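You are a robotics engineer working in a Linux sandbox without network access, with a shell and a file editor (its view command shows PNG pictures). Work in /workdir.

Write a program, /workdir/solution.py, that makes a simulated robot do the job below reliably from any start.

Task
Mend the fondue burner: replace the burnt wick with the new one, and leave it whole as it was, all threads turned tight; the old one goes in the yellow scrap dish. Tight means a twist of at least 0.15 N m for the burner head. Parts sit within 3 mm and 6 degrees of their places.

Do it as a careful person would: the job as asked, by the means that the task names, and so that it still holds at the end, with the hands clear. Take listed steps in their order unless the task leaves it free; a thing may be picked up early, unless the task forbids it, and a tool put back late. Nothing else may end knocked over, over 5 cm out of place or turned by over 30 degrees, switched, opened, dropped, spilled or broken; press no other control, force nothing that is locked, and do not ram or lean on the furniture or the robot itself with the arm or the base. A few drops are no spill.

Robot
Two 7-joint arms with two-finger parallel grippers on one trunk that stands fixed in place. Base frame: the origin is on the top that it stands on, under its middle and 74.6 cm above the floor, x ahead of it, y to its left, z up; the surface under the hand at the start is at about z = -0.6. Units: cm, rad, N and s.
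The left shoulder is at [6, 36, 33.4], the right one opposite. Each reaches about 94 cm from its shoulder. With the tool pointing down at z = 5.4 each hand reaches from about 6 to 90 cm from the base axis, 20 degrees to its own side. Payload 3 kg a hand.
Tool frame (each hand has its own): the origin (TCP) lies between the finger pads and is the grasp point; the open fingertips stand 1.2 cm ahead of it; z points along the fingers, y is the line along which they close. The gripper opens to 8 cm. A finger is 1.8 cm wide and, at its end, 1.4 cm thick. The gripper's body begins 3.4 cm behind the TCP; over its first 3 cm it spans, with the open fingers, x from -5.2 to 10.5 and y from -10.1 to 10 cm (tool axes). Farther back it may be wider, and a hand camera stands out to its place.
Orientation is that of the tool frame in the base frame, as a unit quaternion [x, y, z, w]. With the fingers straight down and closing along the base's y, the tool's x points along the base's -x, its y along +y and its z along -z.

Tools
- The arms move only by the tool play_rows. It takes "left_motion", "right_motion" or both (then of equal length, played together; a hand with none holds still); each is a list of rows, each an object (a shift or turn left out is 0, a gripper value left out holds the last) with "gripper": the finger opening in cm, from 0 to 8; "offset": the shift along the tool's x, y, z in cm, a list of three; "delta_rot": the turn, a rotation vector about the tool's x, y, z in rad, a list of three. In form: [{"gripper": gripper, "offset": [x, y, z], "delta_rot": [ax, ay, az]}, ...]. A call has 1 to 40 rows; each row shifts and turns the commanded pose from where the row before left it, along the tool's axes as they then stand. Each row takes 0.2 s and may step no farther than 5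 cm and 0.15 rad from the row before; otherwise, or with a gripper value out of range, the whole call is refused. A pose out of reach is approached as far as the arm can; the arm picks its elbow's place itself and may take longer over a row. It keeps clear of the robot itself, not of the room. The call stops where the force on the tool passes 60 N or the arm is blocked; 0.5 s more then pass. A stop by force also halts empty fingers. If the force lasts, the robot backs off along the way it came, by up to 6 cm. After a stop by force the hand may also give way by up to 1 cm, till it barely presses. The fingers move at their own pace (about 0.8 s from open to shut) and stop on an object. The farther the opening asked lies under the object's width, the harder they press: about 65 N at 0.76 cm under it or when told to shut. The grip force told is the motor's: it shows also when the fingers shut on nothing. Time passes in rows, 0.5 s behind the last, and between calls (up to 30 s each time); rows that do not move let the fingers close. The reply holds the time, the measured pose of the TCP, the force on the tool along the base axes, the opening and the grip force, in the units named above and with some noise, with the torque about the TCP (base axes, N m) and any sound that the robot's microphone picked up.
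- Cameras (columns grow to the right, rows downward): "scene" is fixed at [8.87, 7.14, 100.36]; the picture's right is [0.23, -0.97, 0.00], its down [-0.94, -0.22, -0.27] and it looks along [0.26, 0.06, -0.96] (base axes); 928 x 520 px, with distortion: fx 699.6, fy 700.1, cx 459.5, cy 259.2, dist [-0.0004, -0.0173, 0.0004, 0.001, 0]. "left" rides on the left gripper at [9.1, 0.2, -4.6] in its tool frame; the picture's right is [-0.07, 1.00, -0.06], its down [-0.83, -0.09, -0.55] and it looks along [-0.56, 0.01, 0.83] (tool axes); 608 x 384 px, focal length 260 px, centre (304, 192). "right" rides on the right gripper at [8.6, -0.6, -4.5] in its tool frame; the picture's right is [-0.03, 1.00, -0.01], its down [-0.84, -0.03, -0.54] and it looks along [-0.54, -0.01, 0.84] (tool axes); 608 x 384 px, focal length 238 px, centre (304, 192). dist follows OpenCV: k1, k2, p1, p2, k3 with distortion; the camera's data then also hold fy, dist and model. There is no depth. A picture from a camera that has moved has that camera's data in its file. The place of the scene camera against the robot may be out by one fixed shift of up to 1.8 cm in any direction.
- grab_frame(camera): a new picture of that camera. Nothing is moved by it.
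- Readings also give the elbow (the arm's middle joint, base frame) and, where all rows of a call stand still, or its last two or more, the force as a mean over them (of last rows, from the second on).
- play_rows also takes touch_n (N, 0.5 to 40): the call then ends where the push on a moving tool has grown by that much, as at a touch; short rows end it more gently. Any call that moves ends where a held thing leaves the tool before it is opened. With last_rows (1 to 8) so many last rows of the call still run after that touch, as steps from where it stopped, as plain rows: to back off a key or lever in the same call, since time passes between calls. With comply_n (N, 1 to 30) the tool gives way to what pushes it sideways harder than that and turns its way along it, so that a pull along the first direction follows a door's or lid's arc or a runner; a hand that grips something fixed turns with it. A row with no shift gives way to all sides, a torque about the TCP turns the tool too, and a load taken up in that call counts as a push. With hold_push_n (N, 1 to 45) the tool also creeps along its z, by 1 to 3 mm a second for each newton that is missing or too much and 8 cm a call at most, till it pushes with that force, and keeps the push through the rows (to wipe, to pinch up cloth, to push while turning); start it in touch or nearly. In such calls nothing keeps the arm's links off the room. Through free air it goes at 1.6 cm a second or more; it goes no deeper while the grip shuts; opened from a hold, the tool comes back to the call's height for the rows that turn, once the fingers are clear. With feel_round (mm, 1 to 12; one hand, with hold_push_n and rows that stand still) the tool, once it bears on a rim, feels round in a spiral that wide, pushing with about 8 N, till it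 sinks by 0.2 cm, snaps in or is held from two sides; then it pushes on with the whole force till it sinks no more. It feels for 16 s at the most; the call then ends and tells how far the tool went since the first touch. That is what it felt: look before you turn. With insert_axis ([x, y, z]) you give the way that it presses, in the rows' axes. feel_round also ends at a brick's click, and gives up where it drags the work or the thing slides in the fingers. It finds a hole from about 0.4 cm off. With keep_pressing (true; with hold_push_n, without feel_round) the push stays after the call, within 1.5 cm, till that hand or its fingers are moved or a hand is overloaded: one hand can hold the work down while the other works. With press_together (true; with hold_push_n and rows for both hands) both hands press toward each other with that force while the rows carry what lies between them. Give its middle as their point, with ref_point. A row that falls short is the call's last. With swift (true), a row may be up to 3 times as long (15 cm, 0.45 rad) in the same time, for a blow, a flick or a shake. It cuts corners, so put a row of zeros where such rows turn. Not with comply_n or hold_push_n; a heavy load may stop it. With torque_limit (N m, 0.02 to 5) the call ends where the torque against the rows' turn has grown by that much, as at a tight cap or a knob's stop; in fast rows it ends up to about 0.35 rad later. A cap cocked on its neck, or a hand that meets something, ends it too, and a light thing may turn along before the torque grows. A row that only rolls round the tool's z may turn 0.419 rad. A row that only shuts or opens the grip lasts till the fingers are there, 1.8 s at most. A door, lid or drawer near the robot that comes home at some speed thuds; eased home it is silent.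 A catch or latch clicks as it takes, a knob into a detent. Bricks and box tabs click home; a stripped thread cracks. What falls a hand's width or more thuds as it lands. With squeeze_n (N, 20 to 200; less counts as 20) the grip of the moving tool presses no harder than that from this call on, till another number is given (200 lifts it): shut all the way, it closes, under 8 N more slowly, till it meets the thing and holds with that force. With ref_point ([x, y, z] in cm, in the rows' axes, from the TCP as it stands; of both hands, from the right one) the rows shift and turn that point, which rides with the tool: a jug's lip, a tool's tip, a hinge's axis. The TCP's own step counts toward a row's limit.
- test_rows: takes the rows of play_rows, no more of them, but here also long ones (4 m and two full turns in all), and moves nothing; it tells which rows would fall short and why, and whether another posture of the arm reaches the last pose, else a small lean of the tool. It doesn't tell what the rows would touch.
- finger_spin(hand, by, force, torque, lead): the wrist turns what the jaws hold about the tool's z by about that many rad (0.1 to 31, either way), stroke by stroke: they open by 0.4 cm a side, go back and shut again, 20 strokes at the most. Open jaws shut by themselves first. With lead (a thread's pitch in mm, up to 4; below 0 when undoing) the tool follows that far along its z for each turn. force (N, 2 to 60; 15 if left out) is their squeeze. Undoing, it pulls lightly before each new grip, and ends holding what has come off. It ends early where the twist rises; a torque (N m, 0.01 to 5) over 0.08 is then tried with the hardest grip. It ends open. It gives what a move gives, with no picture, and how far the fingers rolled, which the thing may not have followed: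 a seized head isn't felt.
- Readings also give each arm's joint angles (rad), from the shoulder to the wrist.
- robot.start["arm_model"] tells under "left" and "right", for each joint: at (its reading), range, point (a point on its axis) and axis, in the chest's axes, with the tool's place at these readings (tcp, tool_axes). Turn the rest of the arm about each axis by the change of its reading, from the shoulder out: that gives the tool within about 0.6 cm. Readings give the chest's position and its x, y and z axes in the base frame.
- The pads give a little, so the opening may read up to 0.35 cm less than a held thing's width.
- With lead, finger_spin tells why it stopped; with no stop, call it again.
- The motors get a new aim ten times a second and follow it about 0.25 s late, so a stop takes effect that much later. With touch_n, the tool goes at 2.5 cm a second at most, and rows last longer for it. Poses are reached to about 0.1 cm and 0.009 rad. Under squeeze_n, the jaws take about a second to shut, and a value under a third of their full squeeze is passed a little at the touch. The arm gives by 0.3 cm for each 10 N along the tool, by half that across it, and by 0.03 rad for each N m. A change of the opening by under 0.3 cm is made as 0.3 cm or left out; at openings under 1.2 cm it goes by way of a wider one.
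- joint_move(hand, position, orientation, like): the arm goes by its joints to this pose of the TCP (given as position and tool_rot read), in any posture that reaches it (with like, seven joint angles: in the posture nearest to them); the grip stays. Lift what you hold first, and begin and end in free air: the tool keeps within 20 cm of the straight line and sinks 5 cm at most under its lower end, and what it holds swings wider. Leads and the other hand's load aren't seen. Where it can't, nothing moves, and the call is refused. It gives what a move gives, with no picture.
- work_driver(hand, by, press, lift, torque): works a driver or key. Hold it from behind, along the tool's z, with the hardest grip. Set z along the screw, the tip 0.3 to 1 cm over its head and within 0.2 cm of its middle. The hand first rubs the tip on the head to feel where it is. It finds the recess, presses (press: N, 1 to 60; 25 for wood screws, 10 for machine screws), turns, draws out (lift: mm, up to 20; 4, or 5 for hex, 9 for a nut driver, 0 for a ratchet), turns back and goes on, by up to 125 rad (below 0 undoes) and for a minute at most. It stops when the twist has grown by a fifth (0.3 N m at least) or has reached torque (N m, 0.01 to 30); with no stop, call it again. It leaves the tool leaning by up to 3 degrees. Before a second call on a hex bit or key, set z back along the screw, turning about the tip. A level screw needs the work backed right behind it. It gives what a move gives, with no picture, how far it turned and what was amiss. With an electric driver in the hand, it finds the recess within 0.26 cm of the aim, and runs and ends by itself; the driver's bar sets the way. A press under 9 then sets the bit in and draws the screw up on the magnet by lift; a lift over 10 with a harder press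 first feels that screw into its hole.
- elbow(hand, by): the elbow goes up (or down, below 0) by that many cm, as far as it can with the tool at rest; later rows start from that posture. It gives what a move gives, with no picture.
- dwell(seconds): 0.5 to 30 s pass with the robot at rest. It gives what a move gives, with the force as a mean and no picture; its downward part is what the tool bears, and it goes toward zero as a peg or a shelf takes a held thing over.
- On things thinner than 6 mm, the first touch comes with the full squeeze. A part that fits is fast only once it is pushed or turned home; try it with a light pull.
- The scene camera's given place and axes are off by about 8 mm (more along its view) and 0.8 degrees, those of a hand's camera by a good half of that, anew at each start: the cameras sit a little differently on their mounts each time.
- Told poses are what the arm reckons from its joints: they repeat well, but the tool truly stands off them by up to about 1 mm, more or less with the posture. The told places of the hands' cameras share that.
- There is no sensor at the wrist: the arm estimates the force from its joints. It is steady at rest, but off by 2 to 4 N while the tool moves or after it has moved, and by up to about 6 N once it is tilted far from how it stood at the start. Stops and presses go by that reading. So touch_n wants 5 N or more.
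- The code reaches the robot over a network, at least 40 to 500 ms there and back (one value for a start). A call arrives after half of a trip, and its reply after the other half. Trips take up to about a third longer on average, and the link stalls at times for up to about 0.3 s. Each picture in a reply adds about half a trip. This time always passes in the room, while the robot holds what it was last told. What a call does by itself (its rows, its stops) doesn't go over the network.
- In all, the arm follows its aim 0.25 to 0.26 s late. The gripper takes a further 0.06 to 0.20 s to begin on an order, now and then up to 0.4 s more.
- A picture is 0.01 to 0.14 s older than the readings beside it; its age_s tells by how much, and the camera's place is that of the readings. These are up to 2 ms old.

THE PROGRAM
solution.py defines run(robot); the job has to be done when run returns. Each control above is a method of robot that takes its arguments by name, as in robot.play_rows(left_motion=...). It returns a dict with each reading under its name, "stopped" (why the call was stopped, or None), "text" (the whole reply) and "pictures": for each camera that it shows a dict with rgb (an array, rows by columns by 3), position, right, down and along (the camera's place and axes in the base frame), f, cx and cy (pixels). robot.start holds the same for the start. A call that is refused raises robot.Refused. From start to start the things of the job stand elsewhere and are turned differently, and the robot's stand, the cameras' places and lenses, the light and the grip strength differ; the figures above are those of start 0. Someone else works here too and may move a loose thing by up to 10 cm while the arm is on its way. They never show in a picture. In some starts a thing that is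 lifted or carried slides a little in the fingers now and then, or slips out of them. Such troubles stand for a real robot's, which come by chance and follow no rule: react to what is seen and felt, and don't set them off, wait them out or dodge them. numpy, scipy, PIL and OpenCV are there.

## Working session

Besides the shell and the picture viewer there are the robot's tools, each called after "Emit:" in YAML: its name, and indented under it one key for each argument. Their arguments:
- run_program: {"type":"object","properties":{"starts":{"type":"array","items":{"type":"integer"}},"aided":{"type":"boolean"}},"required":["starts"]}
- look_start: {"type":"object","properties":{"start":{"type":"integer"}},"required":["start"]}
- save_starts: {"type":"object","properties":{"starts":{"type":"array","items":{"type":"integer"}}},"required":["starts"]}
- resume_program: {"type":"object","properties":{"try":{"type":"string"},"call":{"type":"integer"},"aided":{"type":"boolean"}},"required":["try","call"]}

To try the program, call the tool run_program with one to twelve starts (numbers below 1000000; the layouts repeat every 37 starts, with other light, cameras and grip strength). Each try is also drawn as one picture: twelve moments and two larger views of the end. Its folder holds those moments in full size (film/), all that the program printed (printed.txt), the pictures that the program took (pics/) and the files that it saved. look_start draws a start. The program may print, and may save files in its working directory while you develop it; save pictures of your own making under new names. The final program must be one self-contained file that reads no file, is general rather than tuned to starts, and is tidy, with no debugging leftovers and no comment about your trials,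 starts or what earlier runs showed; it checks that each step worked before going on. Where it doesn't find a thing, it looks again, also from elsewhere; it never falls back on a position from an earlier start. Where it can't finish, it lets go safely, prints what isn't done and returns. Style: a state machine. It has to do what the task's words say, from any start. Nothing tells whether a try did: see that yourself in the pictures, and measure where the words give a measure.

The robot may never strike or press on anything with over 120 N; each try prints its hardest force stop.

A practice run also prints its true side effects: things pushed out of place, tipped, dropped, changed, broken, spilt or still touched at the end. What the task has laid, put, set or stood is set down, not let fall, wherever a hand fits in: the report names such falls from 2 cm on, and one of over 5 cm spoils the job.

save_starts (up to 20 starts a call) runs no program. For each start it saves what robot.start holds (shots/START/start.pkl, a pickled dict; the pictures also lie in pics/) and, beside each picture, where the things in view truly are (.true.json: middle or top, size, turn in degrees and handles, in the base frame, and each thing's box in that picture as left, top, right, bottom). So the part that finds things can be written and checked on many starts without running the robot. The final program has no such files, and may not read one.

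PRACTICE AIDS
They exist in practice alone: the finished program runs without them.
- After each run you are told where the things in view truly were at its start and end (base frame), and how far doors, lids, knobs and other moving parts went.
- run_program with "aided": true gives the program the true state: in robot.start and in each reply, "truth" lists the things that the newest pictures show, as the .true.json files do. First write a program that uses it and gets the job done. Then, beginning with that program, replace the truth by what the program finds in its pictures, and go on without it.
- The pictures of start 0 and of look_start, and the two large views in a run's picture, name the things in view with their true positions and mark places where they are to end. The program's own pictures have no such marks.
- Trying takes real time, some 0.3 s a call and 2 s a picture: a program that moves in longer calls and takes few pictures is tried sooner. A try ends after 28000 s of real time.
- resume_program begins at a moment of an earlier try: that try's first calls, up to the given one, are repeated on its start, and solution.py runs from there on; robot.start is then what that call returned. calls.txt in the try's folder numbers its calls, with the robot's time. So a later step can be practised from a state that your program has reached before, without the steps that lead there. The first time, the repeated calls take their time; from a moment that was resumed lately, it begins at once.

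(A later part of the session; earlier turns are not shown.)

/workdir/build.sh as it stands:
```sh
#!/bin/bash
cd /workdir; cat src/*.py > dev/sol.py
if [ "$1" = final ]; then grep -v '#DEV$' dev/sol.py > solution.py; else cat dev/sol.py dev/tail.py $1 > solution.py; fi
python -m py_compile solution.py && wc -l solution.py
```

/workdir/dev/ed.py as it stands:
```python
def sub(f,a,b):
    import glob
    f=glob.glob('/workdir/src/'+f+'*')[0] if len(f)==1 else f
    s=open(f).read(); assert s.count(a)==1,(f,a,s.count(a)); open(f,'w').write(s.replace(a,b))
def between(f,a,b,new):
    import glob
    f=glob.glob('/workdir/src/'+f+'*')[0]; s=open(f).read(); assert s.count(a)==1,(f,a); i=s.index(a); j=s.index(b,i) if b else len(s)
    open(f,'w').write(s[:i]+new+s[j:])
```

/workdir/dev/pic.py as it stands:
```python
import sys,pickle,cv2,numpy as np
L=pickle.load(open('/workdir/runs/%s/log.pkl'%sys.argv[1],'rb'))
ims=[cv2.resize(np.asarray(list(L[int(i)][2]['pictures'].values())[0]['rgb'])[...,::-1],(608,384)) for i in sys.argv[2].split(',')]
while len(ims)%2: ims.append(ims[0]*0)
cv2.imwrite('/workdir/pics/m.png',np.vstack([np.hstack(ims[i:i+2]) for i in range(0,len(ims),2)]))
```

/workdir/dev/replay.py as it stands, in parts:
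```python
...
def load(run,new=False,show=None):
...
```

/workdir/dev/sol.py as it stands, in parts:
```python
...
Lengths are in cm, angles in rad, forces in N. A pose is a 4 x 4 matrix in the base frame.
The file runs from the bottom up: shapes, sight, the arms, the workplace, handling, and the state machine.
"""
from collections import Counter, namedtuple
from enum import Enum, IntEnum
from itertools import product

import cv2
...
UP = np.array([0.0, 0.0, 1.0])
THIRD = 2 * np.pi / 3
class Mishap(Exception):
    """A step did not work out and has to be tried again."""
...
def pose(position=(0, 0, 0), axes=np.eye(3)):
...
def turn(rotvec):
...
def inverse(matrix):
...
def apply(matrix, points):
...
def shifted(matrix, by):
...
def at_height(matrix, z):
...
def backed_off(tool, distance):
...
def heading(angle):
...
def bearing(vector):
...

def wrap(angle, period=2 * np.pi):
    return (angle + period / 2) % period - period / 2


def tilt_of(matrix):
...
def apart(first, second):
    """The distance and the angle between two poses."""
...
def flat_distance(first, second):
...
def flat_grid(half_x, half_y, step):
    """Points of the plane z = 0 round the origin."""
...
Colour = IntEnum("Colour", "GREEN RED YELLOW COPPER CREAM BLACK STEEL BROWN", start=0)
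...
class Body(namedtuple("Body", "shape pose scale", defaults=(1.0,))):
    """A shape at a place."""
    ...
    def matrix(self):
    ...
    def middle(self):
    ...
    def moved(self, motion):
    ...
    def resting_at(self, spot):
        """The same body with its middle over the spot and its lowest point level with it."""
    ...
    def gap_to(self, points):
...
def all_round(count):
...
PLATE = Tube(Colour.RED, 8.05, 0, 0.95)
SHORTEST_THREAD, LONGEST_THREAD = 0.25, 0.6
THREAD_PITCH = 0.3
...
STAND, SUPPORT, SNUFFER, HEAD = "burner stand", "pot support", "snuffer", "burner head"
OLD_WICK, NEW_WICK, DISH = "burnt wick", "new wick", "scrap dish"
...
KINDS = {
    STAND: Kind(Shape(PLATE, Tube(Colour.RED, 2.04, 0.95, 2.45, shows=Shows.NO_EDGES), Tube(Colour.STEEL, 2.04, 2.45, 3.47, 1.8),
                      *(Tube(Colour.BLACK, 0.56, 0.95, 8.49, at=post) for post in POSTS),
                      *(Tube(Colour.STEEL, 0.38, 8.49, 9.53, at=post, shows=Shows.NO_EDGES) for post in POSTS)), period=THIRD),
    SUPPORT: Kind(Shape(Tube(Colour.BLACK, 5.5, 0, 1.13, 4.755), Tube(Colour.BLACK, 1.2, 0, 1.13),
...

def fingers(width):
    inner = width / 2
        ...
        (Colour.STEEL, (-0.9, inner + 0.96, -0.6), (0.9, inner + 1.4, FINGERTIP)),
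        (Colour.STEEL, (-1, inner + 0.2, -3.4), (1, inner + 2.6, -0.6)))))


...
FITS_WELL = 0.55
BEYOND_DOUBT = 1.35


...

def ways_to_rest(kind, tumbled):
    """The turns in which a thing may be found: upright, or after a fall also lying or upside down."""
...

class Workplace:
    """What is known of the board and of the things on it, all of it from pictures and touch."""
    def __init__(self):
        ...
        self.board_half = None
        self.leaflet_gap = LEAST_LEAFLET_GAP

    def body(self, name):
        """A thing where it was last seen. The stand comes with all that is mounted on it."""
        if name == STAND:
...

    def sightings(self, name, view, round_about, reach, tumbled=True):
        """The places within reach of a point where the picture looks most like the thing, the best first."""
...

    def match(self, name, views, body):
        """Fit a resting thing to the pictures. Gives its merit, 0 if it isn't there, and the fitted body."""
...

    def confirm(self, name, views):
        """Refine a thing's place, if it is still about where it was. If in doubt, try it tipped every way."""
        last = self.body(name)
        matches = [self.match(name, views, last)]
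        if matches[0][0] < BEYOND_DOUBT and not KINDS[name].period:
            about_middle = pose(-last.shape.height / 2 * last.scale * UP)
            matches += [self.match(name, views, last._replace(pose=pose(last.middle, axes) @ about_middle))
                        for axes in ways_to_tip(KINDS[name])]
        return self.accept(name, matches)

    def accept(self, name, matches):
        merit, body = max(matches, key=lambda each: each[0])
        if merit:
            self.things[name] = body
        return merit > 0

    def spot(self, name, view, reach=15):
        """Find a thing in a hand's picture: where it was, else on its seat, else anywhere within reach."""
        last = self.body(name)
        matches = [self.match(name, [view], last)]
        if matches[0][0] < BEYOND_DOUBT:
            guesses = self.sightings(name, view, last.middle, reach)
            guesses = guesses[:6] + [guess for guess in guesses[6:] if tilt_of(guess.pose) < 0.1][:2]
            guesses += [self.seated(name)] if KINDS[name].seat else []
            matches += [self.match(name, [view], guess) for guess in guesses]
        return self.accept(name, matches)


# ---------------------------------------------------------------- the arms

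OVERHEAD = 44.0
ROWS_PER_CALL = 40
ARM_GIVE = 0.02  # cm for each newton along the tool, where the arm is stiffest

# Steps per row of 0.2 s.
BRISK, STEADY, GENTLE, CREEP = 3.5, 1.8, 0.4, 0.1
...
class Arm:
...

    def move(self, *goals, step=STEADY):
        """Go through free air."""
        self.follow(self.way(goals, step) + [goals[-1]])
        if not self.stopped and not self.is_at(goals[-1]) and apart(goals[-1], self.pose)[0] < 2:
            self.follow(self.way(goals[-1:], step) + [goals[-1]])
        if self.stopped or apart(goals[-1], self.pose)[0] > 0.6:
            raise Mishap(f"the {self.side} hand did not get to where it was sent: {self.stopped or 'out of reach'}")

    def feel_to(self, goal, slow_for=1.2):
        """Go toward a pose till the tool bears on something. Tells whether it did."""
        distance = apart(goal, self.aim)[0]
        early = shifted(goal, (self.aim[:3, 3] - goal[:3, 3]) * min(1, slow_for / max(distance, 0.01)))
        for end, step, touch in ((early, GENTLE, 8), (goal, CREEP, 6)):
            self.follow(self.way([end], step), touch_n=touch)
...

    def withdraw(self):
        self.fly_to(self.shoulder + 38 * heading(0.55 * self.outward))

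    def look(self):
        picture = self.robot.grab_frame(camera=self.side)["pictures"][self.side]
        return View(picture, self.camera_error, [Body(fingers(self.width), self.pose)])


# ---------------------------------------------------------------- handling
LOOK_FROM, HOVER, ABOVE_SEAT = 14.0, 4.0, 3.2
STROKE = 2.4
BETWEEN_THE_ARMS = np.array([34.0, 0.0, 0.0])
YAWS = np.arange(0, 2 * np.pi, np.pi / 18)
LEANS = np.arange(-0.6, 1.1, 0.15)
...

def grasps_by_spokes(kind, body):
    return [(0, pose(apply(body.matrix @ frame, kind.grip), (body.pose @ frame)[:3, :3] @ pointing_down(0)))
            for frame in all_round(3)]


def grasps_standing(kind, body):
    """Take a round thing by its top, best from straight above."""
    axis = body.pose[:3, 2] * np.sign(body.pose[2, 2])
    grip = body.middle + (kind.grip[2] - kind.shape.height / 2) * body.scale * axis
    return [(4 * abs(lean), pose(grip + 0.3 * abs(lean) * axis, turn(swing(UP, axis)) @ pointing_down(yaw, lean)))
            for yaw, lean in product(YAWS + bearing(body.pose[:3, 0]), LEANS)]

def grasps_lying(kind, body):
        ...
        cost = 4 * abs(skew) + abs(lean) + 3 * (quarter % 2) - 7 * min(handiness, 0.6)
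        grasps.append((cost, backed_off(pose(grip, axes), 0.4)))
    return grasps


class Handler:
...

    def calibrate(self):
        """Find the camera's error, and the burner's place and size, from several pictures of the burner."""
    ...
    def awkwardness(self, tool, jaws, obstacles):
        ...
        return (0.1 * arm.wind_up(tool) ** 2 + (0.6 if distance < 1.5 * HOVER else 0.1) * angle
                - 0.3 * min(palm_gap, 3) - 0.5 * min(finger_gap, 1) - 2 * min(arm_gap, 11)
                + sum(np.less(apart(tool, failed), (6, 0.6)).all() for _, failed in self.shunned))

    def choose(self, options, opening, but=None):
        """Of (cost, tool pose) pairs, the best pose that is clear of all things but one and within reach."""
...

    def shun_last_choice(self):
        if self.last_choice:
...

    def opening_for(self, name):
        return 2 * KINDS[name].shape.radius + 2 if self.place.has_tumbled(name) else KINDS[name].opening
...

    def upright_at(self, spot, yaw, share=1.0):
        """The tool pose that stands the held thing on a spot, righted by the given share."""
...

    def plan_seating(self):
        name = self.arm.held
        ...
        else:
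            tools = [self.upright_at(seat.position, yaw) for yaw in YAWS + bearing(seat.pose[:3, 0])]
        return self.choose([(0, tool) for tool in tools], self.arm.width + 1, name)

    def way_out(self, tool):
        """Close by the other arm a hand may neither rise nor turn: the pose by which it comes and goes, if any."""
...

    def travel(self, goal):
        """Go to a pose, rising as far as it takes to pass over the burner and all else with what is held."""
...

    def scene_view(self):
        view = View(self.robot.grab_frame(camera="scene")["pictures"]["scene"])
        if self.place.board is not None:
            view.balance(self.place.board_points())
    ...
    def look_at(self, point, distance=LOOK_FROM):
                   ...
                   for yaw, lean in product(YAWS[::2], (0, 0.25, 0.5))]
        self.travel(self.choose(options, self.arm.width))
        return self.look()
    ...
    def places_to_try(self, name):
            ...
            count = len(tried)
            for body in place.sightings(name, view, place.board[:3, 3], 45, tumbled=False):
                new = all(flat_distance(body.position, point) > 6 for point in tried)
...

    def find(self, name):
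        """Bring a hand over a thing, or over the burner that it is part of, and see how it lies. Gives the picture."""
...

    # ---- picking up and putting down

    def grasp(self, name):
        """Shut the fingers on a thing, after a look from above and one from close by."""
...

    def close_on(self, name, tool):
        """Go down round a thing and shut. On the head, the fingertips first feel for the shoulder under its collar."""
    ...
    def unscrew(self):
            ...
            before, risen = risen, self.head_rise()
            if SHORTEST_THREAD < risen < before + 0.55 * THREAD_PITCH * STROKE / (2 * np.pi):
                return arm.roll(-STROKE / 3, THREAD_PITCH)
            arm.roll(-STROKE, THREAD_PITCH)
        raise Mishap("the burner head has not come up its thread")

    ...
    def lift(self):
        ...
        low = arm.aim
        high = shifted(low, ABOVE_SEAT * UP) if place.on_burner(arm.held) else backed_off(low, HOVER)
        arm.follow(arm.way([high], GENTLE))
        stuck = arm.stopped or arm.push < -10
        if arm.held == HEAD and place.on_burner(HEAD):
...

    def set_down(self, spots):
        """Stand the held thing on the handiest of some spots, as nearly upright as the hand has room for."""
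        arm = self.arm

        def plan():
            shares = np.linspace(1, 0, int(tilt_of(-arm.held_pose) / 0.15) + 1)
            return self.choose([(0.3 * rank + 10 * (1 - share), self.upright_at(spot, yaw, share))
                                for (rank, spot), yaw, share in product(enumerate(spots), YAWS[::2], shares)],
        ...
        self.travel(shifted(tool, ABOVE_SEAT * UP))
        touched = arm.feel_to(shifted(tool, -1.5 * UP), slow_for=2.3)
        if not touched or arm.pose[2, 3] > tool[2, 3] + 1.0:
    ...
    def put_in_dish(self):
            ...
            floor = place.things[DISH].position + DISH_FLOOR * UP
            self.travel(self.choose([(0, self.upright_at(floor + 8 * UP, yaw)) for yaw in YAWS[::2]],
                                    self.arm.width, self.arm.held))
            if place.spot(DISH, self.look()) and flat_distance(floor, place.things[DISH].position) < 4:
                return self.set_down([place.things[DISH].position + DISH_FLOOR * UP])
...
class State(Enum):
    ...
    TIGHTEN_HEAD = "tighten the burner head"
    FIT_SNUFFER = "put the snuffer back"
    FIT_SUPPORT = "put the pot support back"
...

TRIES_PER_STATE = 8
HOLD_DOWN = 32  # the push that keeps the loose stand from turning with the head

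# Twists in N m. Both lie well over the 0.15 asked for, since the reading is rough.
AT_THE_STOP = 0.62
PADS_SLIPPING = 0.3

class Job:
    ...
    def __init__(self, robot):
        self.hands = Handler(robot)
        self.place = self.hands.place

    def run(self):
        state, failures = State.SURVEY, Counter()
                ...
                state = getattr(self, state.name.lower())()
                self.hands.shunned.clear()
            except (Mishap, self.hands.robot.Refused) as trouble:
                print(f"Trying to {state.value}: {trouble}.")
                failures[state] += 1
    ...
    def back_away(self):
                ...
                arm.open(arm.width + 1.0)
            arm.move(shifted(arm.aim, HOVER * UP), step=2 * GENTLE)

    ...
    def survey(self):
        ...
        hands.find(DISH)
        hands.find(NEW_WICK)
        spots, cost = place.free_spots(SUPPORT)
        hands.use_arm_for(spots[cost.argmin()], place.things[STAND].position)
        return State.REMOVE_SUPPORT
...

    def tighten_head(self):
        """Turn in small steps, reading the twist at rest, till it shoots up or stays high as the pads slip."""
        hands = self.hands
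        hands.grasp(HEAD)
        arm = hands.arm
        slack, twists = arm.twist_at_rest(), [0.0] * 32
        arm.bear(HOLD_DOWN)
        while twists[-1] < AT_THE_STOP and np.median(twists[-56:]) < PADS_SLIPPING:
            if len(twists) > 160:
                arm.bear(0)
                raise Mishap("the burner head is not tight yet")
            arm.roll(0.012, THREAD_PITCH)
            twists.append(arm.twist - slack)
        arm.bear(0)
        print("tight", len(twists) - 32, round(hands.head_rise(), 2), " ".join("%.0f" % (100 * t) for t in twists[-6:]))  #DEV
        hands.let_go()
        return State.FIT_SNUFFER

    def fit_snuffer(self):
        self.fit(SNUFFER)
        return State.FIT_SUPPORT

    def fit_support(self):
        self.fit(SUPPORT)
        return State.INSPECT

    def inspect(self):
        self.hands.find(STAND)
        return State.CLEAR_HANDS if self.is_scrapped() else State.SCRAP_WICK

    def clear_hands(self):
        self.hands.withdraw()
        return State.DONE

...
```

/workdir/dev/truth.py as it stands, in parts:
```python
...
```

```bash
cd /workdir && cat > /tmp/g.py <<'E'
import sys; sys.path.insert(0,'/workdir/dev')
import pickle,numpy as np, sol as M, cv2
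from scipy.spatial.transform import Rotation as R
L=pickle.load(open('/workdir/runs/031_start57/log.pkl','rb')); ims=[]
for i,h in ((320,'right'),(287,'left')):
    r=L[i][2]; v=M.View(r['pictures'][h]); rr=L[i-1][2]
    P=M.pose(rr[h+'_position'],R.from_quat(rr[h+'_tool_rot']).as_matrix()); w=rr[h+'_width']
    y,z=np.meshgrid(np.arange(-11,11,0.02),np.arange(2,-5,-0.02))
    px=v.camera.project(M.apply(P,np.stack([0*y+0.9,y,z],-1))).astype(np.float32)
    im=cv2.remap((v.rgb[...,::-1]*255).astype(np.uint8),px[...,0],px[...,1],cv2.INTER_CUBIC)
    for s in M.fingers(w).solids:
        a,b=M.apply(s.frame,[s.low,s.high]); f=lambda p:(int((p[1]+11)/.02),int((2-p[2])/.02))
        cv2.rectangle(im,f(a),f(b),(0,0,255),1)
    ims.append(im)
cv2.imwrite('pics/m.png',np.vstack(ims))
E
python /tmp/g.py
```

```text
(no output)
```

View /workdir/pics/m.png

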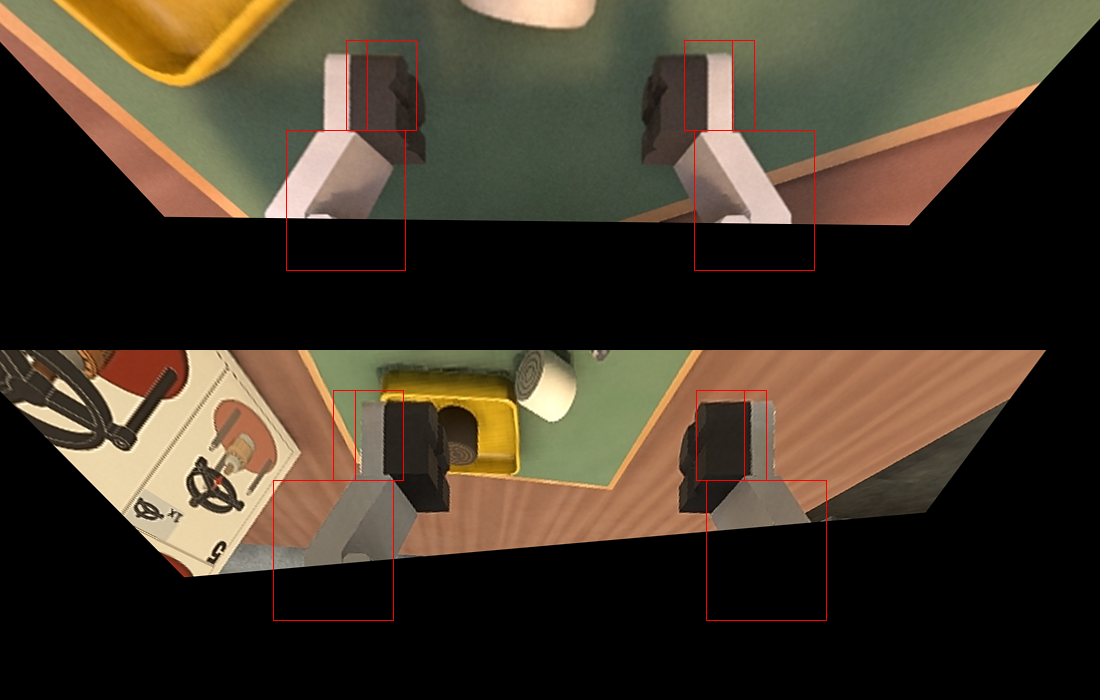

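```bash
cd /workdir && python dev/truth.py 031_start11 "support,stand" | cut -c1-100; cut -c1-120 runs/031_start11/printed.txt | head -12; python - <<'E'
import pickle
L=pickle.load(open('/workdir/runs/031_start11/log.pkl','rb'))
print([(i,k['camera']) for i,(n,k,r) in enumerate(L) if n=='grab_frame' and i>55][:8])
E
grep -h "DROP pot" runs/0*/printed.txt; python dev/pic.py 031_start11 66,67
```

```text
0 pot support [33.5, 3.4, 9.2] -95.0 0
0 burner stand [32.4, 3.5, 5.1] -95.0 0
66 pot support [35.6, -1.3, 4.1] -87.0 40
66 burner stand [32.4, 3.5, 5.1] -96.0 0
DROP pot support [32. -3. 13.] 62
Trying to lift off the pot support: the pot support slipped out of the fingers.
Trying to lift off the pot support: the pot support is nowhere to be seen.
Trying to lift off the pot support: there is no room for the right hand there.
Trying to lift off the pot support: there is no room for the right hand there.
Trying to lift off the pot support: there is no room for the right hand there.
Trying to lift off the pot support: there is no room for the right hand there.
Trying to lift off the pot support: there is no room for the right hand there.
Trying to lift off the pot support: there is no room for the right hand there.
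Not done: lift off the pot support; lift off the snuffer; loosen the burner head; unscrew the burner head; put the burnt
calls 495 cpu 88
[(66, 'left'), (67, 'scene'), (70, 'left'), (73, 'left'), (76, 'left'), (79, 'left'), (82, 'left'), (85, 'left')]
DROP pot support [32. -3. 13.] 62
DROP pot support [ 32. -14.  13.] 59
DROP pot support [ 29. -16.  13.] 59
```

View /workdir/pics/m.png

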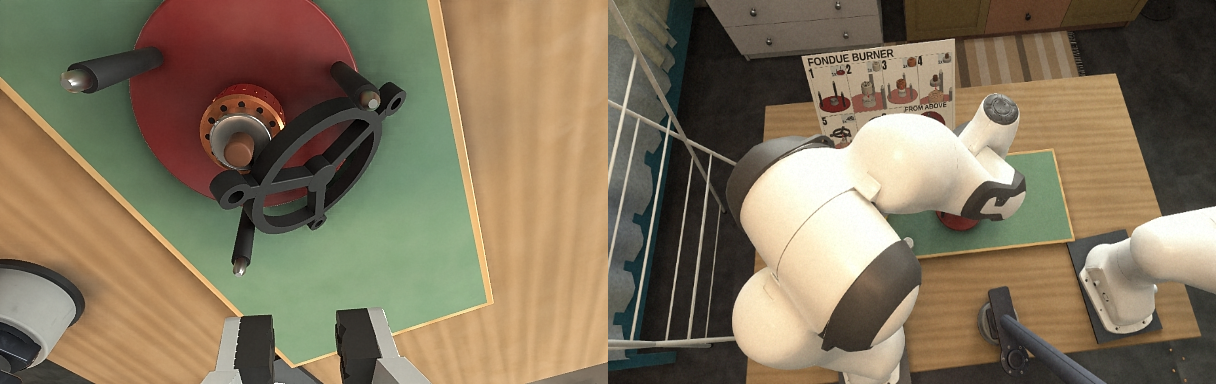

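```bash
cd /workdir && (python dev/replay.py 031_start6 -c 0,900 > /tmp/o6.txt 2>&1 & python dev/replay.py 031_start5 -c 0,900 > /tmp/o5.txt 2>&1; wait); for s in 6 5; do grep ">>>" /tmp/o$s.txt | cut -c1-130; done; grep -B3 "out of reach" /tmp/o6.txt /tmp/o5.txt -h | grep -v ">>>" | cut -c1-210; python dev/truth.py 031_start6 head | awk '$1>185' | cut -c1-100 | head -20
```

```text
   >>> 58 DROP pot support [ 29. -16.  13.] 864
   >>> 59 Trying to lift off the pot support: the pot support slipped out of the fingers.
   >>> 186 Trying to unscrew the burner head: the burner head slipped out of the fingers.
   >>> 215 Trying to unscrew the burner head: the burner head slipped out of the fingers.
   >>> 251 Trying to unscrew the burner head: the burner head does not come free.
   >>> 284 Trying to unscrew the burner head: the burner head does not come free.
   >>> 342 DROP burnt wick [33. 10. 13.] 864
   >>> 343 Trying to put the burnt wick in the scrap dish: the burnt wick slipped out of the fingers.
   >>> 394 DROP new wick [29.  4. 14.] 864
   >>> 395 Trying to put the new wick in: the new wick slipped out of the fingers.
   >>> 462 DROP burner head [25.  8. 16.] 864
   >>> 463 Trying to screw the burner head on: the burner head slipped out of the fingers.
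   >>> 475 Trying to screw the burner head on: the right hand did not get to where it was sent: out of reach.
   >>> 476 While getting clear: the right hand did not get to where it was sent: out of reach.
   >>> 478 Trying to screw the burner head on: the right hand did not get to where it was sent: out of reach.
   >>> 479 While getting clear: the right hand did not get to where it was sent: out of reach.
   >>> 481 Trying to screw the burner head on: the right hand did not get to where it was sent: out of reach.
   >>> 482 While getting clear: the right hand did not get to where it was sent: out of reach.
   >>> 484 Trying to screw the burner head on: the right hand did not get to where it was sent: out of reach.
   >>> 485 While getting clear: the right hand did not get to where it was sent: out of reach.
   >>> 696 Trying to tighten the burner head: the burner head is not tight yet.
   >>> 763 tight 40 -0.15 34 36 37 40 44 50
   >>> 790 DROP snuffer [29. -2. 15.] 864
   >>> 791 Trying to put the snuffer back: the snuffer slipped out of the fingers.
   >>> 863 The new wick is in, the burner is whole with its head tight, and the burnt wick is in the dish.
   >>> 58 DROP pot support [ 32. -14.  13.] 528
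   >>> 59 Trying to lift off the pot support: the pot support slipped out of the fingers.
   >>> 108 DROP snuffer [ 23. -11.   8.] 528
   >>> 109 Trying to lift off the snuffer: the snuffer slipped out of the fingers.
   >>> 241 DROP burnt wick [34. -2. 15.] 528
   >>> 242 Trying to put the burnt wick in the scrap dish: the burnt wick slipped out of the fingers.
   >>> 292 DROP new wick [31.  8. 15.] 528
   >>> 293 Trying to put the new wick in: the new wick slipped out of the fingers.
   >>> 308 Trying to put the new wick in: the right hand did not get to where it was sent: out of reach.
   >>> 362 DROP burner head [40.  8. 16.] 528
   >>> 363 Trying to screw the burner head on: the burner head slipped out of the fingers.
   >>> 448 tight 30 -0.07 16 22 48 57 55 68
   >>> 527 The new wick is in, the burner is whole with its head tight, and the burnt wick is in the dish.
471 t742 r open<grasp<pick_up<pick_up_upright<fit [31.02, 19.74, 18.8] F [-3.6, -1.3, 0.0] Tz -0.01 w 6.97 j3,7 0.197 -0.182  
472 test right right hand would fall short: row 4 (row 4: the arm would meet the other arm; short by 0.7 cm and 0.122 rad; another posture of the arm reaches the last pose)
474 test right right hand would fall short: row 8, 9, 10, 11, 12 (row 8: the arm would meet the other arm; short by 1.3 cm and 0.192 rad; another posture of the arm reaches the last pos
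475 t747 r move<travel<grasp [30.0, 15.35, 12.03] F [-0.6, 1.1, 1.8] Tz 0.16 w 6.97 j3,7 0.133 -0.709  ['right hand out of reach, approached as far as the arm can: row 16 (row 16: the arm would meet the other a
476 t748 r move<back_away<safely [30.0, 15.36, 12.04] F [-0.6, 1.0, 1.7] Tz 0.17 w 6.97 j3,7 0.133 -0.709  ['right hand out of reach, approached as far as the arm can: row 1 (row 1: the arm would meet the other
478 t748 r move<travel<look_at [30.0, 15.36, 12.04] F [-0.6, 1.1, 1.7] Tz 0.16 w 6.97 j3,7 0.133 -0.709  ['right hand out of reach, approached as far as the arm can: row 1 (row 1: the arm would meet the other a
479 t749 r move<back_away<safely [30.0, 15.36, 12.04] F [-0.5, 1.1, 1.7] Tz 0.16 w 6.97 j3,7 0.133 -0.709  ['right hand out of reach, approached as far as the arm can: row 1 (row 1: the arm would meet the other
481 t750 r move<travel<look_at [30.0, 15.36, 12.04] F [-0.6, 1.0, 1.8] Tz 0.16 w 6.97 j3,7 0.133 -0.709  ['right hand out of reach, approached as far as the arm can: row 1 (row 1: the arm would meet the other a
482 t751 r move<back_away<safely [30.0, 15.36, 12.04] F [-0.5, 1.1, 1.7] Tz 0.16 w 6.97 j3,7 0.133 -0.709  ['right hand out of reach, approached as far as the arm can: row 1 (row 1: the arm would meet the other
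484 t752 r move<travel<look_at [30.0, 15.36, 12.04] F [-0.6, 1.1, 1.8] Tz 0.16 w 6.97 j3,7 0.133 -0.709  ['right hand out of reach, approached as far as the arm can: row 1 (row 1: the arm would meet the other a
485 t753 r move<back_away<safely [30.0, 15.36, 12.04] F [-0.5, 1.0, 1.7] Tz 0.17 w 6.97 j3,7 0.133 -0.709  ['right hand out of reach, approached as far as the arm can: row 1 (row 1: the arm would meet the other
--
304 t585 r feel_to<close_on<grasp [31.4, 8.49, 3.63] F [-0.5, -0.1, 1.4] Tz 0.12 w 4.55 j3,7 0.492 -2.991  
305 t587 r shut<close_on<grasp<pick_up<pick_up_up [31.43, 8.48, 3.64] F [-0.6, 0.1, 0.9] Tz 0.15 w 3.37 j3,7 0.494 -2.995  
306 t590 r lift<pick_up<pick_up_upright [31.97, 10.11, 7.15] F [-1.6, 0.2, -1.1] Tz 0.07 w 3.37 j3,7 0.522 -3.014  
308 t600 r move<travel<set_down [27.24, 10.6, 9.11] F [-0.3, -1.5, 0.0] Tz 0.05 w 3.37 j3,7 -0.942 0.499  ["right hand out of reach, approached as far as the arm can: row 33 (row 33: the arm would meet the robo
190 burner head [29.5, -1.9, 5.3] -171.0 0
223 burner head [29.5, -1.9, 5.3] 5.0 0
249 burner head [29.5, -1.8, 8.6] 6.0 1
256 burner head [29.4, -1.9, 5.3] 5.0 0
282 burner head [29.4, -1.9, 8.6] 6.0 0
289 burner head [29.4, -1.9, 5.3] 6.0 0
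315 burner head [29.4, -1.8, 8.5] 6.0 1
318 burner head [22.9, 11.0, 5.7] -13.0 1
327 burner head [22.9, 10.9, 2.4] -13.0 0
467 burner head [26.2, 7.9, 2.4] 3.0 0
506 burner head [23.0, 11.9, 5.5] 13.0 0
515 burner head [22.9, 11.9, 2.4] 13.0 0
529 burner head [29.3, -1.9, 13.7] 15.0 0
532 burner head [29.4, -1.9, 7.9] 15.0 0
540 burner head [29.3, -1.9, 4.8] 90.0 0
701 burner head [29.3, -1.9, 4.8] 74.0 0
775 burner head [29.3, -1.9, 4.8] 73.0 0
```

```bash
cd /workdir && f(){ awk -v a=$1 -v b=$2 '$1>=a && $1<=b' /tmp/o6.txt | grep -v "grab\|test" | cut -c1-230 | sed 's/j3,7 [-0-9.]* [-0-9.]*//'; }; f 183 186; f 213 215;  f 247 251; f 548 566; echo; awk '$1>=565 && $1<=696 {for(i=1;i<=NF;i++) if($i=="Tz") printf "%.0f ", 100*$(i+1)}' /tmp/o6.txt; echo; awk '$1>=708 && $1<=764 {for(i=1;i<=NF;i++) if($i=="Tz") printf "%.0f ", 100*$(i+1)}' /tmp/o6.txt;  python dev/truth.py 031_start6 stand
```

```text
183 t292 l move<close_on<shift_grip [29.6, -1.8, 7.67] F [-0.2, -1.2, 0.6] Tz -0.17 w 3.83   
184 t293 l shut<close_on<shift_grip<unscrew<pick_ [29.6, -1.79, 7.67] F [-0.2, -0.7, 0.4] Tz -0.19 w 2.48   
185 t295 l roll<unscrew<pick_up<remove_head [29.56, -1.69, 7.72] F [-3.5, 3.3, 2.1] Tz -0.19 w 2.48   
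186 t297 l lift<pick_up<remove_head [29.71, -1.86, 10.23] F [-0.7, -0.2, 1.0] Tz -0.31 w 0.0  row 7 (left hand): the held thing left the tool; the commanded pose is now the measured one 
213 t340 l shut<close_on<shift_grip<unscrew<pick_ [29.45, -1.94, 7.75] F [-0.1, 0.0, 1.6] Tz -0.23 w 2.46   
214 t342 l roll<unscrew<pick_up<remove_head [29.46, -1.92, 7.76] F [-0.3, -1.1, 0.7] Tz -0.25 w 2.43   
215 t344 l lift<pick_up<remove_head [29.49, -1.96, 11.04] F [-0.3, -0.3, -0.5] Tz -0.13 w 0.0  row 9 (left hand): the held thing left the tool; the commanded pose is now the measured one 
247 t408 r roll<unscrew<pick_up<remove_head [29.55, -1.86, 7.75] F [-0.6, -2.0, 0.6] Tz 0.03 w 2.43   
248 t411 r lift<pick_up<remove_head [29.55, -1.79, 11.03] F [-1.6, -1.1, -1.2] Tz -0.06 w 2.43   
250 t413 r feel_to<lift<pick_up [29.52, -1.83, 8.9] F [-1.8, -0.7, 1.0] Tz -0.05 w 2.43   
251 t416 r feel_to<lift<pick_up [29.54, -1.86, 7.81] F [-2.6, -0.5, 0.6] Tz 0.07 w 2.4  row 12 (right hand): TOUCH 
548 t903 r move<travel<grasp [29.31, -1.93, 11.2] F [-0.3, 0.1, 2.1] Tz -0.04 w 3.81   
551 t906 r move<travel<grasp [29.37, -1.88, 11.28] F [-1.0, -1.0, 1.5] Tz 0.0 w 3.81   
552 t908 r feel_to<close_on<grasp [29.38, -1.86, 7.92] F [-1.8, -0.3, 1.6] Tz 0.01 w 3.81   
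553 t911 r feel_to<close_on<grasp [29.39, -1.84, 7.14] F [-2.6, 0.0, 0.8] Tz 0.12 w 3.81  row 11 (right hand): TOUCH 
554 t912 r move<close_on<grasp [29.37, -1.94, 7.23] F [-1.2, 0.2, 1.6] Tz 0.05 w 3.81   
555 t913 r shut<close_on<grasp<tighten_head [29.4, -1.92, 7.26] F [-0.3, 1.2, 2.1] Tz 0.08 w 2.46   
556 t915 r twist_at_rest<tighten_head [29.4, -1.92, 7.26] F [-0.2, 1.5, 2.2] Tz 0.08 w 2.46   
557 t917 r twist_at_rest<tighten_head [29.4, -1.92, 7.26] F [-0.1, 1.4, 2.2] Tz 0.08 w 2.46   
558 t919 r twist_at_rest<tighten_head [29.4, -1.92, 7.26] F [-0.2, 1.4, 2.2] Tz 0.09 w 2.46   
559 t921 r twist_at_rest<tighten_head [29.4, -1.92, 7.26] F [-0.2, 1.4, 2.3] Tz 0.08 w 2.46   
560 t924 r twist_at_rest<tighten_head [29.4, -1.92, 7.26] F [-0.2, 1.4, 2.3] Tz 0.08 w 2.46   
561 t926 r twist_at_rest<tighten_head [29.4, -1.92, 7.26] F [-0.3, 1.4, 2.3] Tz 0.08 w 2.46   
562 t928 r twist_at_rest<tighten_head [29.4, -1.92, 7.26] F [-0.3, 1.3, 2.3] Tz 0.08 w 2.46   
563 t930 r twist_at_rest<tighten_head [29.4, -1.92, 7.26] F [-0.4, 1.4, 2.3] Tz 0.07 w 2.46   
564 t932 r bear<tighten_head [29.4, -1.92, 7.26] F [-4.2, -4.1, 18.5] Tz 0.07 w 2.46   
565 t934 r bear<tighten_head [29.4, -1.91, 7.26] F [-5.9, -6.7, 27.0] Tz 0.08 w 2.46   
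566 t934 r roll<tighten_head [29.4, -1.91, 7.26] F [-5.6, -7.1, 26.8] Tz 0.15 w 2.46   

8 15 12 13 11 13 12 13 18 14 19 20 20 25 25 23 21 19 20 17 16 9 4 2 9 16 24 24 22 28 29 23 21 22 17 15 17 15 9 11 11 11 10 12 6 5 9 8 5 17 16 18 25 26 29 37 37 34 41 39 39 44 38 40 35 31 31 27 27 29 24 26 22 22 25 19 18 13 12 14 9 5 9 2 5 4 7 4 10 7 5 11 18 19 24 31 31 30 29 29 26 43 44 40 41 46 47 46 40 40 39 33 26 25 28 25 27 22 21 19 15 13 18 13 16 10 11 2 12 19 14 6 
5 -5 -3 -9 -8 -8 -7 -7 -6 -7 -7 -6 12 10 33 37 38 43 43 37 37 43 30 38 32 37 34 30 32 29 29 32 33 31 32 25 17 19 18 14 17 15 3 21 18 19 22 23 27 29 30 33 37 43 35 25 -3 0 burner stand [29.4, -1.8, 5.2] -96.0 0
137 burner stand [29.5, -1.9, 5.2] -96.0 0
190 burner stand [29.5, -1.9, 5.2] -86.0 0
249 burner stand [29.4, -1.9, 5.2] -86.0 0
315 burner stand [29.3, -1.9, 5.2] -86.0 0
701 burner stand [29.3, -1.9, 5.2] -87.0 0
```

```bash
cd /workdir && cp -r src dev/src_v2 && cat > /tmp/e.py <<'E'
import sys; sys.path.insert(0,'/workdir/dev')
from ed import *
sub('a','from itertools import product\n','from functools import lru_cache\nfrom itertools import product\n')
sub('a','shapes, sight, the arms, the workplace,','shapes, sight, the workplace, the arms,')
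sub('a','''def wrap(angle,''','''def yaw_of(matrix):
    return bearing(matrix[:3, 0])


def wrap(angle,''')
sub('b','def fingers(width):','@lru_cache\ndef fingers(width):')
sub('b','''        (Colour.STEEL, (-1, inner + 0.2, -3.4), (1, inner + 2.6, -0.6)))))''','''        (Colour.STEEL, (-1, inner + 0.2, -2), (1, inner + 2.4, -0.6)),
        (Colour.STEEL, (-1, inner + 0.2, -3.4), (1, inner + 3.2, -2)))))''')

# ---- workplace
sub('d','BEYOND_DOUBT = 1.35\n','''
# The merit of a match adds up how well its edges and its colours fit.
PLAUSIBLE, BEYOND_DOUBT = 1.08, 1.35
''')
between('d','def ways_to_rest','class Workplace','''def ways_to_stand(kind, yaw):
    """The turns in which an upright thing may be found; of those that look the same, the one nearest this yaw."""
    yaws = np.arange(-kind.period / 2, kind.period / 2, 0.175) if kind.period else [0]
    return [turn((yaw + more) * UP) for more in yaws]


def ways_to_lie(kind):
    yaws = np.arange(0, np.pi if kind.two_way else 2 * np.pi, np.pi / 6)
    return [turn(np.pi / 2 * heading(yaw)) for yaw in yaws] + ([] if kind.two_way else [turn([np.pi, 0, 0])])


def ways_to_lean(downhill):
    return [turn(tilt * heading(downhill + np.pi / 2 + skew)) for tilt in (0.3, 0.6, 0.9) for skew in (-0.5, 0, 0.5)]


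def ways_to_tip(kind):
    tilts = (0.5, 1.2) if kind.two_way else (0.5, 1.4, 2.1)
    return [turn(tilt * heading(yaw)) for tilt in tilts for yaw in np.arange(0, 2 * np.pi, np.pi / (3 if tilt < 1 else 5))]


''')
sub('d','''        self.leaflet_gap = LEAST_LEAFLET_GAP

''','''        self.leaflet_gap = LEAST_LEAFLET_GAP
        self.mirages = []  # things and places where a closer look did not find them

''')
between('d','    def sightings(','    def match(','''    def ways_to_rest(self, name, spot, fallen):
        kind, from_stand = KINDS[name], spot - self.things[STAND].position
        upright = ways_to_stand(kind, yaw_of(self.things[name].pose) if name in self.things else 0)
        if fallen and not kind.period:
            return upright + ways_to_lie(kind)
        if fallen and name == SUPPORT and 1 < np.linalg.norm(from_stand[:2]) < 13:
            return upright + [lean @ axes for lean in ways_to_lean(bearing(from_stand)) for axes in upright]
        return upright

    def sightings(self, name, view, round_about, reach, fallen=True):
        """The places within reach of a point where the picture looks most like the thing, the best first."""
        kind, others = KINDS[name], self.all_but(name)
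        shape = self.body(name).shape if name == STAND else kind.shape
        scale = 1.0 if name == DISH else self.things[STAND].scale
        colours = np.unique([solid.colour for solid in kind.shape.solids])[:, None]
        spots = [(self.ground(tile, name), False) for tile in round_about + flat_grid(reach, reach, TILE)]
        spots += [(self.seated(name).position + rise * UP, True) for rise in (0, 1.2) if kind.seat and fallen]
        offsets, found = flat_grid(TILE / 2, TILE / 2, 0.5), []
        for spot, on_seat in spots:
            if view.shows(colours, view.camera.project(spot + offsets + UP)).mean() < 0.02:
                continue
            near = [body for body in others if flat_distance(body.position, spot) < 20]
            for axes in self.ways_to_rest(name, spot, fallen):
                body = Body(shape, pose(axes=axes), scale).resting_at(spot)
                scores = likeness(view, body, near, offsets)
                body = body.moved(pose(offsets[scores.argmax()]))
                if scores.max() > 0.7 * LIKE_ENOUGH and (on_seat or self.has_room(name, body, near)):
                    found.append((likeness(view, body, near)[0] * (1 if self.on_board(spot) else 0.8), body))
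        return [body for score, body in sorted(found, key=lambda each: -each[0]) if score > 0.7 * LIKE_ENOUGH]

    def has_room(self, name, body, others):
        clear = KINDS[name].period or all(other.gap_to(body.middle[None]) > 0.8 for other in others)
        return clear and self.before_leaflet(body.middle)

''')
between('d','    def confirm(',None,'''    def confirm(self, name, views):
        """Refine a thing's place, if it is still about where it was. If in doubt, try it turned or tipped."""
        kind, last = KINDS[name], self.body(name)
        matches = [self.match(name, views, last)]
        if matches[0][0] < BEYOND_DOUBT:
            about_middle = pose(-last.shape.height / 2 * last.scale * UP)
            matches += [self.match(name, views, last._replace(pose=pose(last.middle, axes) @ about_middle))
                        for axes in (ways_to_stand(kind, yaw_of(last.pose)) if kind.period else ways_to_tip(kind))]
        return self.accept(name, matches, PLAUSIBLE)

    def accept(self, name, matches, least=0.0):
        """Take the best match for the thing's place, if it is good enough. Gives its merit, or 0."""
        merit, body = max(matches, key=lambda each: each[0], default=(0, None))
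        if merit <= least:
            return 0
        self.things[name] = body
        return merit

    def spot(self, name, view):
        """Find a thing in a hand's picture: where it was, else on its seat, else as far as it may have slid or rolled."""
        def weigh(guess):
            merit, body = self.match(name, [view], guess)
            misled = sum(what == name and flat_distance(where, body.middle) < 3 for what, where in self.mirages)
            return merit * 0.7 ** misled, body

        last = self.body(name)
        matches = [weigh(last)]
        if matches[0][0] < BEYOND_DOUBT:
            guesses = self.sightings(name, view, last.middle, 15 if KINDS[name].period else 25)
            guesses = guesses[:6] + [guess for guess in guesses[6:] if tilt_of(guess.pose) < 0.1][:2]
            matches += map(weigh, guesses + ([self.seated(name)] if KINDS[name].seat else []))
        return self.accept(name, matches)


''')

# ---- arm
between('e','    def move(','    def feel_to(','''    def move(self, *goals, step=STEADY):
        """Go through free air. If that fails, come back the same way."""
        poses = [self.aim, *self.way(goals, step), goals[-1]]
        self.follow(poses[1:])
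        if not self.stopped and not self.is_at(goals[-1]) and apart(goals[-1], self.pose)[0] < 2:
            self.follow(self.way(goals[-1:], step) + [goals[-1]])
        if self.stopped or apart(goals[-1], self.pose)[0] > 0.6:
            trouble = self.stopped or "out of reach"
            got_to = np.argmin([np.dot(apart(each, self.pose), (1, 15)) for each in poses])
            self.follow(self.way(poses[:got_to][::-1], step))
            raise Mishap(f"the {self.side} hand did not get to where it was sent: {trouble}")

''')

# ---- handling
sub('f','STROKE = 2.4\n','''STROKE = 2.4
HOLD_DOWN, HOLD_LIGHTLY = 32, 22  # pushes that keep the loose stand from turning with a tight and a loose head
''')
between('f','def grasps_by_spokes','def grasps_standing','''def grasps_by_spokes(kind, body):
    """Take the pot support by a spoke, best with the camera over its far side."""
    return [(yaw + 10 * abs(lean), pose(apply(body.matrix @ frame, kind.grip + 0.7 * abs(lean) * UP),
                                        (body.pose @ frame)[:3, :3] @ pointing_down(yaw, lean)))
            for frame, yaw, lean in product(all_round(3), (0, np.pi), LEANS[:-3:2])]


''')
sub('f','''YAWS + bearing(body.pose[:3, 0])''','''YAWS + yaw_of(body.pose)''')
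sub('f','''YAWS + bearing(seat.pose[:3, 0])''','''YAWS + yaw_of(seat.pose)''')
sub('f','''        grasps.append((cost, backed_off(pose(grip, axes), 0.4)))
''','''        grasps.append((cost, backed_off(pose(grip, axes), 0.4)))
        if quarter % 2 and kind.two_way:
            grasps.append((cost + 2, pose(grip + 1.6 * UP, axes)))
''')
between('f','    def withdraw(self):','    def calibrate(','''    def withdraw(self):
        if self.arm:
            for tool in self.way_out(self.arm.aim):
                self.travel(at_height(tool, OVERHEAD))
            self.arm.withdraw()
            self.arm = None

''')
sub('f','''- 0.3 * min(palm_gap, 3) - 0.5 * min(finger_gap, 1) - 2''','''- 0.3 * min(palm_gap, 3) - 0.5 * min(finger_gap, 1) - 12 * min(finger_gap, 0.3) - 2''')
between('f','    def choose(','    def shun_last_choice','''    def choose(self, options, to_grasp=None):
        """Of (cost, tool pose) pairs, the best pose that is clear of all other things and within reach."""
        def jaws(tool):
            return fingers(self.opening_for(to_grasp, tool) if to_grasp else self.arm.width + 1)

        obstacles = self.place.obstacles(but=to_grasp or self.arm.held)
        tools = np.array([tool for _, tool in options])
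        costs = np.array([cost + self.awkwardness(tool, jaws(tool), obstacles) for cost, tool in options])
        for _ in range(min(np.isfinite(costs).sum(), 50)):
            best = costs.argmin()
            tool = tools[best]
            if min(self.gaps(backed_off(tool, HOVER), jaws(tool), obstacles)) > 0 and self.can_get_to(tool):
                self.last_choice = self.arm, tool
                return tool
            costs += 0.4 * (np.abs(tools - tool)[:, :3, :3].max((1, 2)) < 0.27)
            costs[best] = np.inf
        raise Mishap(f"there is no room for the {self.arm.side} hand there")

''')
between('f','    def opening_for(','    def upright_at(','''    def opening_for(self, name, tool):
        if self.place.has_tumbled(name):
            return round(2 * np.abs(apply(inverse(tool), self.place.body(name).points)[:, 1]).max() + 1.1, 1)
        return KINDS[name].opening

    def plan_grasp(self, name):
        kind, body = KINDS[name], self.place.body(name)
        grasps = grasps_by_spokes if kind.period else grasps_lying if self.place.has_tumbled(name) else grasps_standing
        return self.choose(grasps(kind, body), name)

''')
between('f','    def plan_seating(','    def way_out(','''    def plan_set_down(self, spots):
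        """The pose that stands the held thing on the handiest of some spots, as nearly upright as there is room for."""
        shares = np.linspace(1, 0, int(tilt_of(-self.arm.held_pose) / 0.15) + 1)
        return self.choose([(0.3 * rank + 10 * (1 - share), self.upright_at(spot, yaw, share))
                            for (rank, spot), yaw, share in product(enumerate(spots), YAWS[::2], shares)])

    def plan_seating(self):
        """The pose that puts the held part on its seat; the pot support, if it can be, the way round that it was."""
        seat = self.place.seated(self.arm.held)
        if self.arm.held == SUPPORT:
            return self.choose([(cost, seat.pose @ frame @ inverse(self.arm.held_pose))
                                for cost, frame in zip((0, 1.5, 1.5), all_round(3))])
        return self.choose([(0, self.upright_at(seat.position, yaw)) for yaw in YAWS + yaw_of(seat.pose)])

''')
sub('f','''    def travel(self, goal):''','''    def way_up(self):
        tool = self.arm.aim
        return backed_off(tool, ABOVE_SEAT) if self.way_out(tool) else shifted(tool, ABOVE_SEAT * UP)

    def travel(self, goal):''')
sub('f','''    def scene_view(self):
''','''    def scene_view(self):
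        self.withdraw()
''')
sub('f','self.travel(self.choose(options, self.arm.width))','self.travel(self.choose(options))')
sub('f','45, tumbled=False)','45, fallen=False)')
between('f','    def find(self, name):','    # ---- picking up','''    def look_for(self, name, guess, goal):
        """Look at a place, and move over what shows there. Gives the merit of the match, and the picture."""
        place = self.place
        place.things[name] = guess
        with suppress(Mishap):
            for _ in range(3):
                top = place.ground(place.things[name].middle, name) + KINDS[name].shape.height * UP
                self.use_arm_for(top, goal)
                view = self.look_at(top, 10 if name == STAND else LOOK_FROM)
                merit = place.spot(name, view)
                if not merit or flat_distance(place.things[name].middle, top) < 4:
                    return merit, view
        return 0, None

    def find(self, name):
        """Bring a hand over a thing, or over the burner that it is part of, and see how it lies. Gives the picture."""
        place, goal = self.place, self.place.goal(name)
        name, doubtful = place.whole_of(name), []
        for guess in self.places_to_try(name):
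            merit, view = self.look_for(name, guess, goal)
            if merit > PLAUSIBLE:
                return view
            doubtful.append((merit, place.things[name]))
        if place.accept(name, doubtful):
            merit, view = self.look_for(name, place.things[name], goal)
            if merit:
                return view
        raise Mishap(f"the {name} is nowhere to be seen")

    def check_hold(self, view):
        """See how the held thing sits in the fingers now."""
        arm = self.arm
        body, others = self.place.things[arm.held], self.place.all_but(arm.held)
        roll = 0.02 if KINDS[arm.held].period else 0
        best = fit([view], body, others, spreads((0.03, 0.03, 0.03), (0.005, 0.005, roll)), FROM_NEAR, arm.pose)
        for slid_by in (0, 1.2):
            slid = fit([view], body.moved(pose(slid_by * arm.pose[:3, 2])), others,
                       spreads((0.4, 0.05, 0.4), (0.02, 0.2, roll)), FROM_AFAR, arm.pose)
            if slid.score > best.score + 0.05 + 0.1 * slid_by:
                best = slid
        arm.hold(arm.held, inverse(arm.pose) @ best.body.pose)

''')
sub('a','from enum import','from contextlib import suppress\nfrom enum import')
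between('f','    def grasp(self, name):','    def close_on(','''    def hover_over(self, name):
        tool = self.plan_grasp(name)
        self.arm.open(self.opening_for(name, tool))
        self.travel(backed_off(tool, HOVER))
        return tool

    def grasp(self, name):
        """Shut the fingers on a thing, after a look from above and one from close by."""
        place, whole = self.place, self.place.whole_of(name)
        from_above = self.find(name)
        if whole != STAND and flat_distance(place.things[name].position, place.things[STAND].position) < PLATE.radius:
            place.spot(STAND, from_above)
        self.hover_over(name)
        if not place.confirm(whole, [from_above, self.look()]):
            place.mirages.append((whole, place.things[whole].middle))
            raise Mishap(f"the {name} is no longer where it was")
        self.close_on(name, self.hover_over(name))

''')
sub('f','''            if SHORTEST_THREAD < risen < before + 0.55 * THREAD_PITCH * STROKE / (2 * np.pi):
                return arm.roll(-STROKE / 3, THREAD_PITCH)
            arm.roll(-STROKE, THREAD_PITCH)
''','''            at_the_top = SHORTEST_THREAD < risen < before + 0.55 * THREAD_PITCH * STROKE / (2 * np.pi)
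            arm.bear(HOLD_LIGHTLY if risen > SHORTEST_THREAD / 2 else HOLD_DOWN)
            arm.roll(-STROKE / (3 if at_the_top else 1), THREAD_PITCH)
            arm.bear(0)
            if at_the_top:
                return
''')
sub('f','''        high = shifted(low, ABOVE_SEAT * UP) if place.on_burner(arm.held) else backed_off(low, HOVER)
        arm.follow(arm.way([high], GENTLE))
''','''        arm.follow(arm.way([self.way_up()], GENTLE))
''')
between('f','    def set_down(','        touched = arm.feel_to(shifted(tool, -1.5','''    def set_down(self, spots):
        arm = self.arm
        self.travel(shifted(self.plan_set_down(spots), ABOVE_SEAT * UP))
        self.check_hold(self.look())
        tool = self.plan_set_down(spots)
        self.travel(shifted(tool, ABOVE_SEAT * UP))
''')
sub('f','''            self.travel(self.choose([(0, self.upright_at(floor + 8 * UP, yaw)) for yaw in YAWS[::2]],
                                    self.arm.width, self.arm.held))
''','''            self.travel(shifted(self.plan_set_down([floor]), 8 * UP))
''')

# ---- machine
sub('g','''HOLD_DOWN = 32  # the push that keeps the loose stand from turning with the head
''','''STAND_MAY_TURN = 0.45
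''')
sub('g','TRIES_PER_STATE = 8','TRIES_PER_STATE = 10')
sub('g','''    FIT_SNUFFER = ''','''    SQUARE_STAND = "turn the stand back to how it stood"
    FIT_SNUFFER = ''')
sub('g','''        self.place = self.hands.place
''','''        self.place = self.hands.place
        self.stand_yaw = None
''')
sub('g','''                self.hands.shunned.clear()
''','''                self.hands.shunned.clear()
                self.place.mirages.clear()
''')
sub('g','arm.move(shifted(arm.aim, HOVER * UP), step=2 * GENTLE)','arm.move(self.hands.way_up(), step=2 * GENTLE)')
sub('g','''        hands.find(NEW_WICK)
''','''        hands.find(NEW_WICK)
        self.stand_yaw = yaw_of(place.things[STAND].pose)
''')
between('g','    def tighten_head(','    def fit_snuffer(','''    def tighten_head(self):
        """Turn in small steps, reading the twist at rest, till it shoots up or stays high as something slips."""
        hands = self.hands
        hands.grasp(HEAD)
        arm = hands.arm
        slack, twists = arm.twist_at_rest(), np.zeros(1)
        arm.bear(HOLD_DOWN)
        while twists[-1] < AT_THE_STOP and np.sum(twists > SURELY_TIGHT) < 28 and len(twists) < 130:
            arm.roll(0.012, THREAD_PITCH)
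            twists = np.append(twists, arm.twist - slack)
        arm.bear(0)
        print("tight", len(twists), round(hands.head_rise(), 2), " ".join("%.0f" % (100 * t) for t in twists[-6:]))  #DEV
        hands.let_go()
        if twists[-1] < AT_THE_STOP and np.sum(twists > SURELY_TIGHT) < 8:
            raise Mishap("the burner head is not tight yet")
        return State.FIT_SNUFFER if self.stand_yaw is None else State.SQUARE_STAND

    def square_stand(self):
        """If the stand has turned far along with the head, turn it back by the head and tighten that once more."""
        hands, things = self.hands, self.place.things
        hands.find(STAND)
        turned = wrap(yaw_of(things[STAND].pose) - self.stand_yaw, THIRD)
        if abs(turned) < STAND_MAY_TURN:
            return State.FIT_SNUFFER
        print("turned", round(turned, 2))  #DEV
        hands.grasp(HEAD)
        hands.arm.roll(turned, twist=0.06)
        things[STAND] = things[STAND]._replace(pose=things[STAND].pose @ pose(axes=turn(-turned * UP)))
        hands.let_go()
        self.stand_yaw = None
        return State.TIGHTEN_HEAD

''')
sub('g','PADS_SLIPPING = 0.3','SURELY_TIGHT = 0.3')
E
python /tmp/e.py && ./build.sh && python -m pyflakes dev/sol.py 2>&1 | head; grep -n "self.arm = \|\.withdraw\b" dev/sol.py
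```

```text
1740 solution.py
python3.13: No module named pyflakes
1034:        self.arm = None
1055:            self.withdraw()
1056:            self.arm = arm
1072:            self.arm.withdraw()
1073:            self.arm = None
1224:        self.withdraw()
1238:        self.arm = None
1240:            arm.withdraw()
1247:                arm.withdraw()
1586:        self.safely(hands.withdraw)
1713:        self.hands.withdraw()
```

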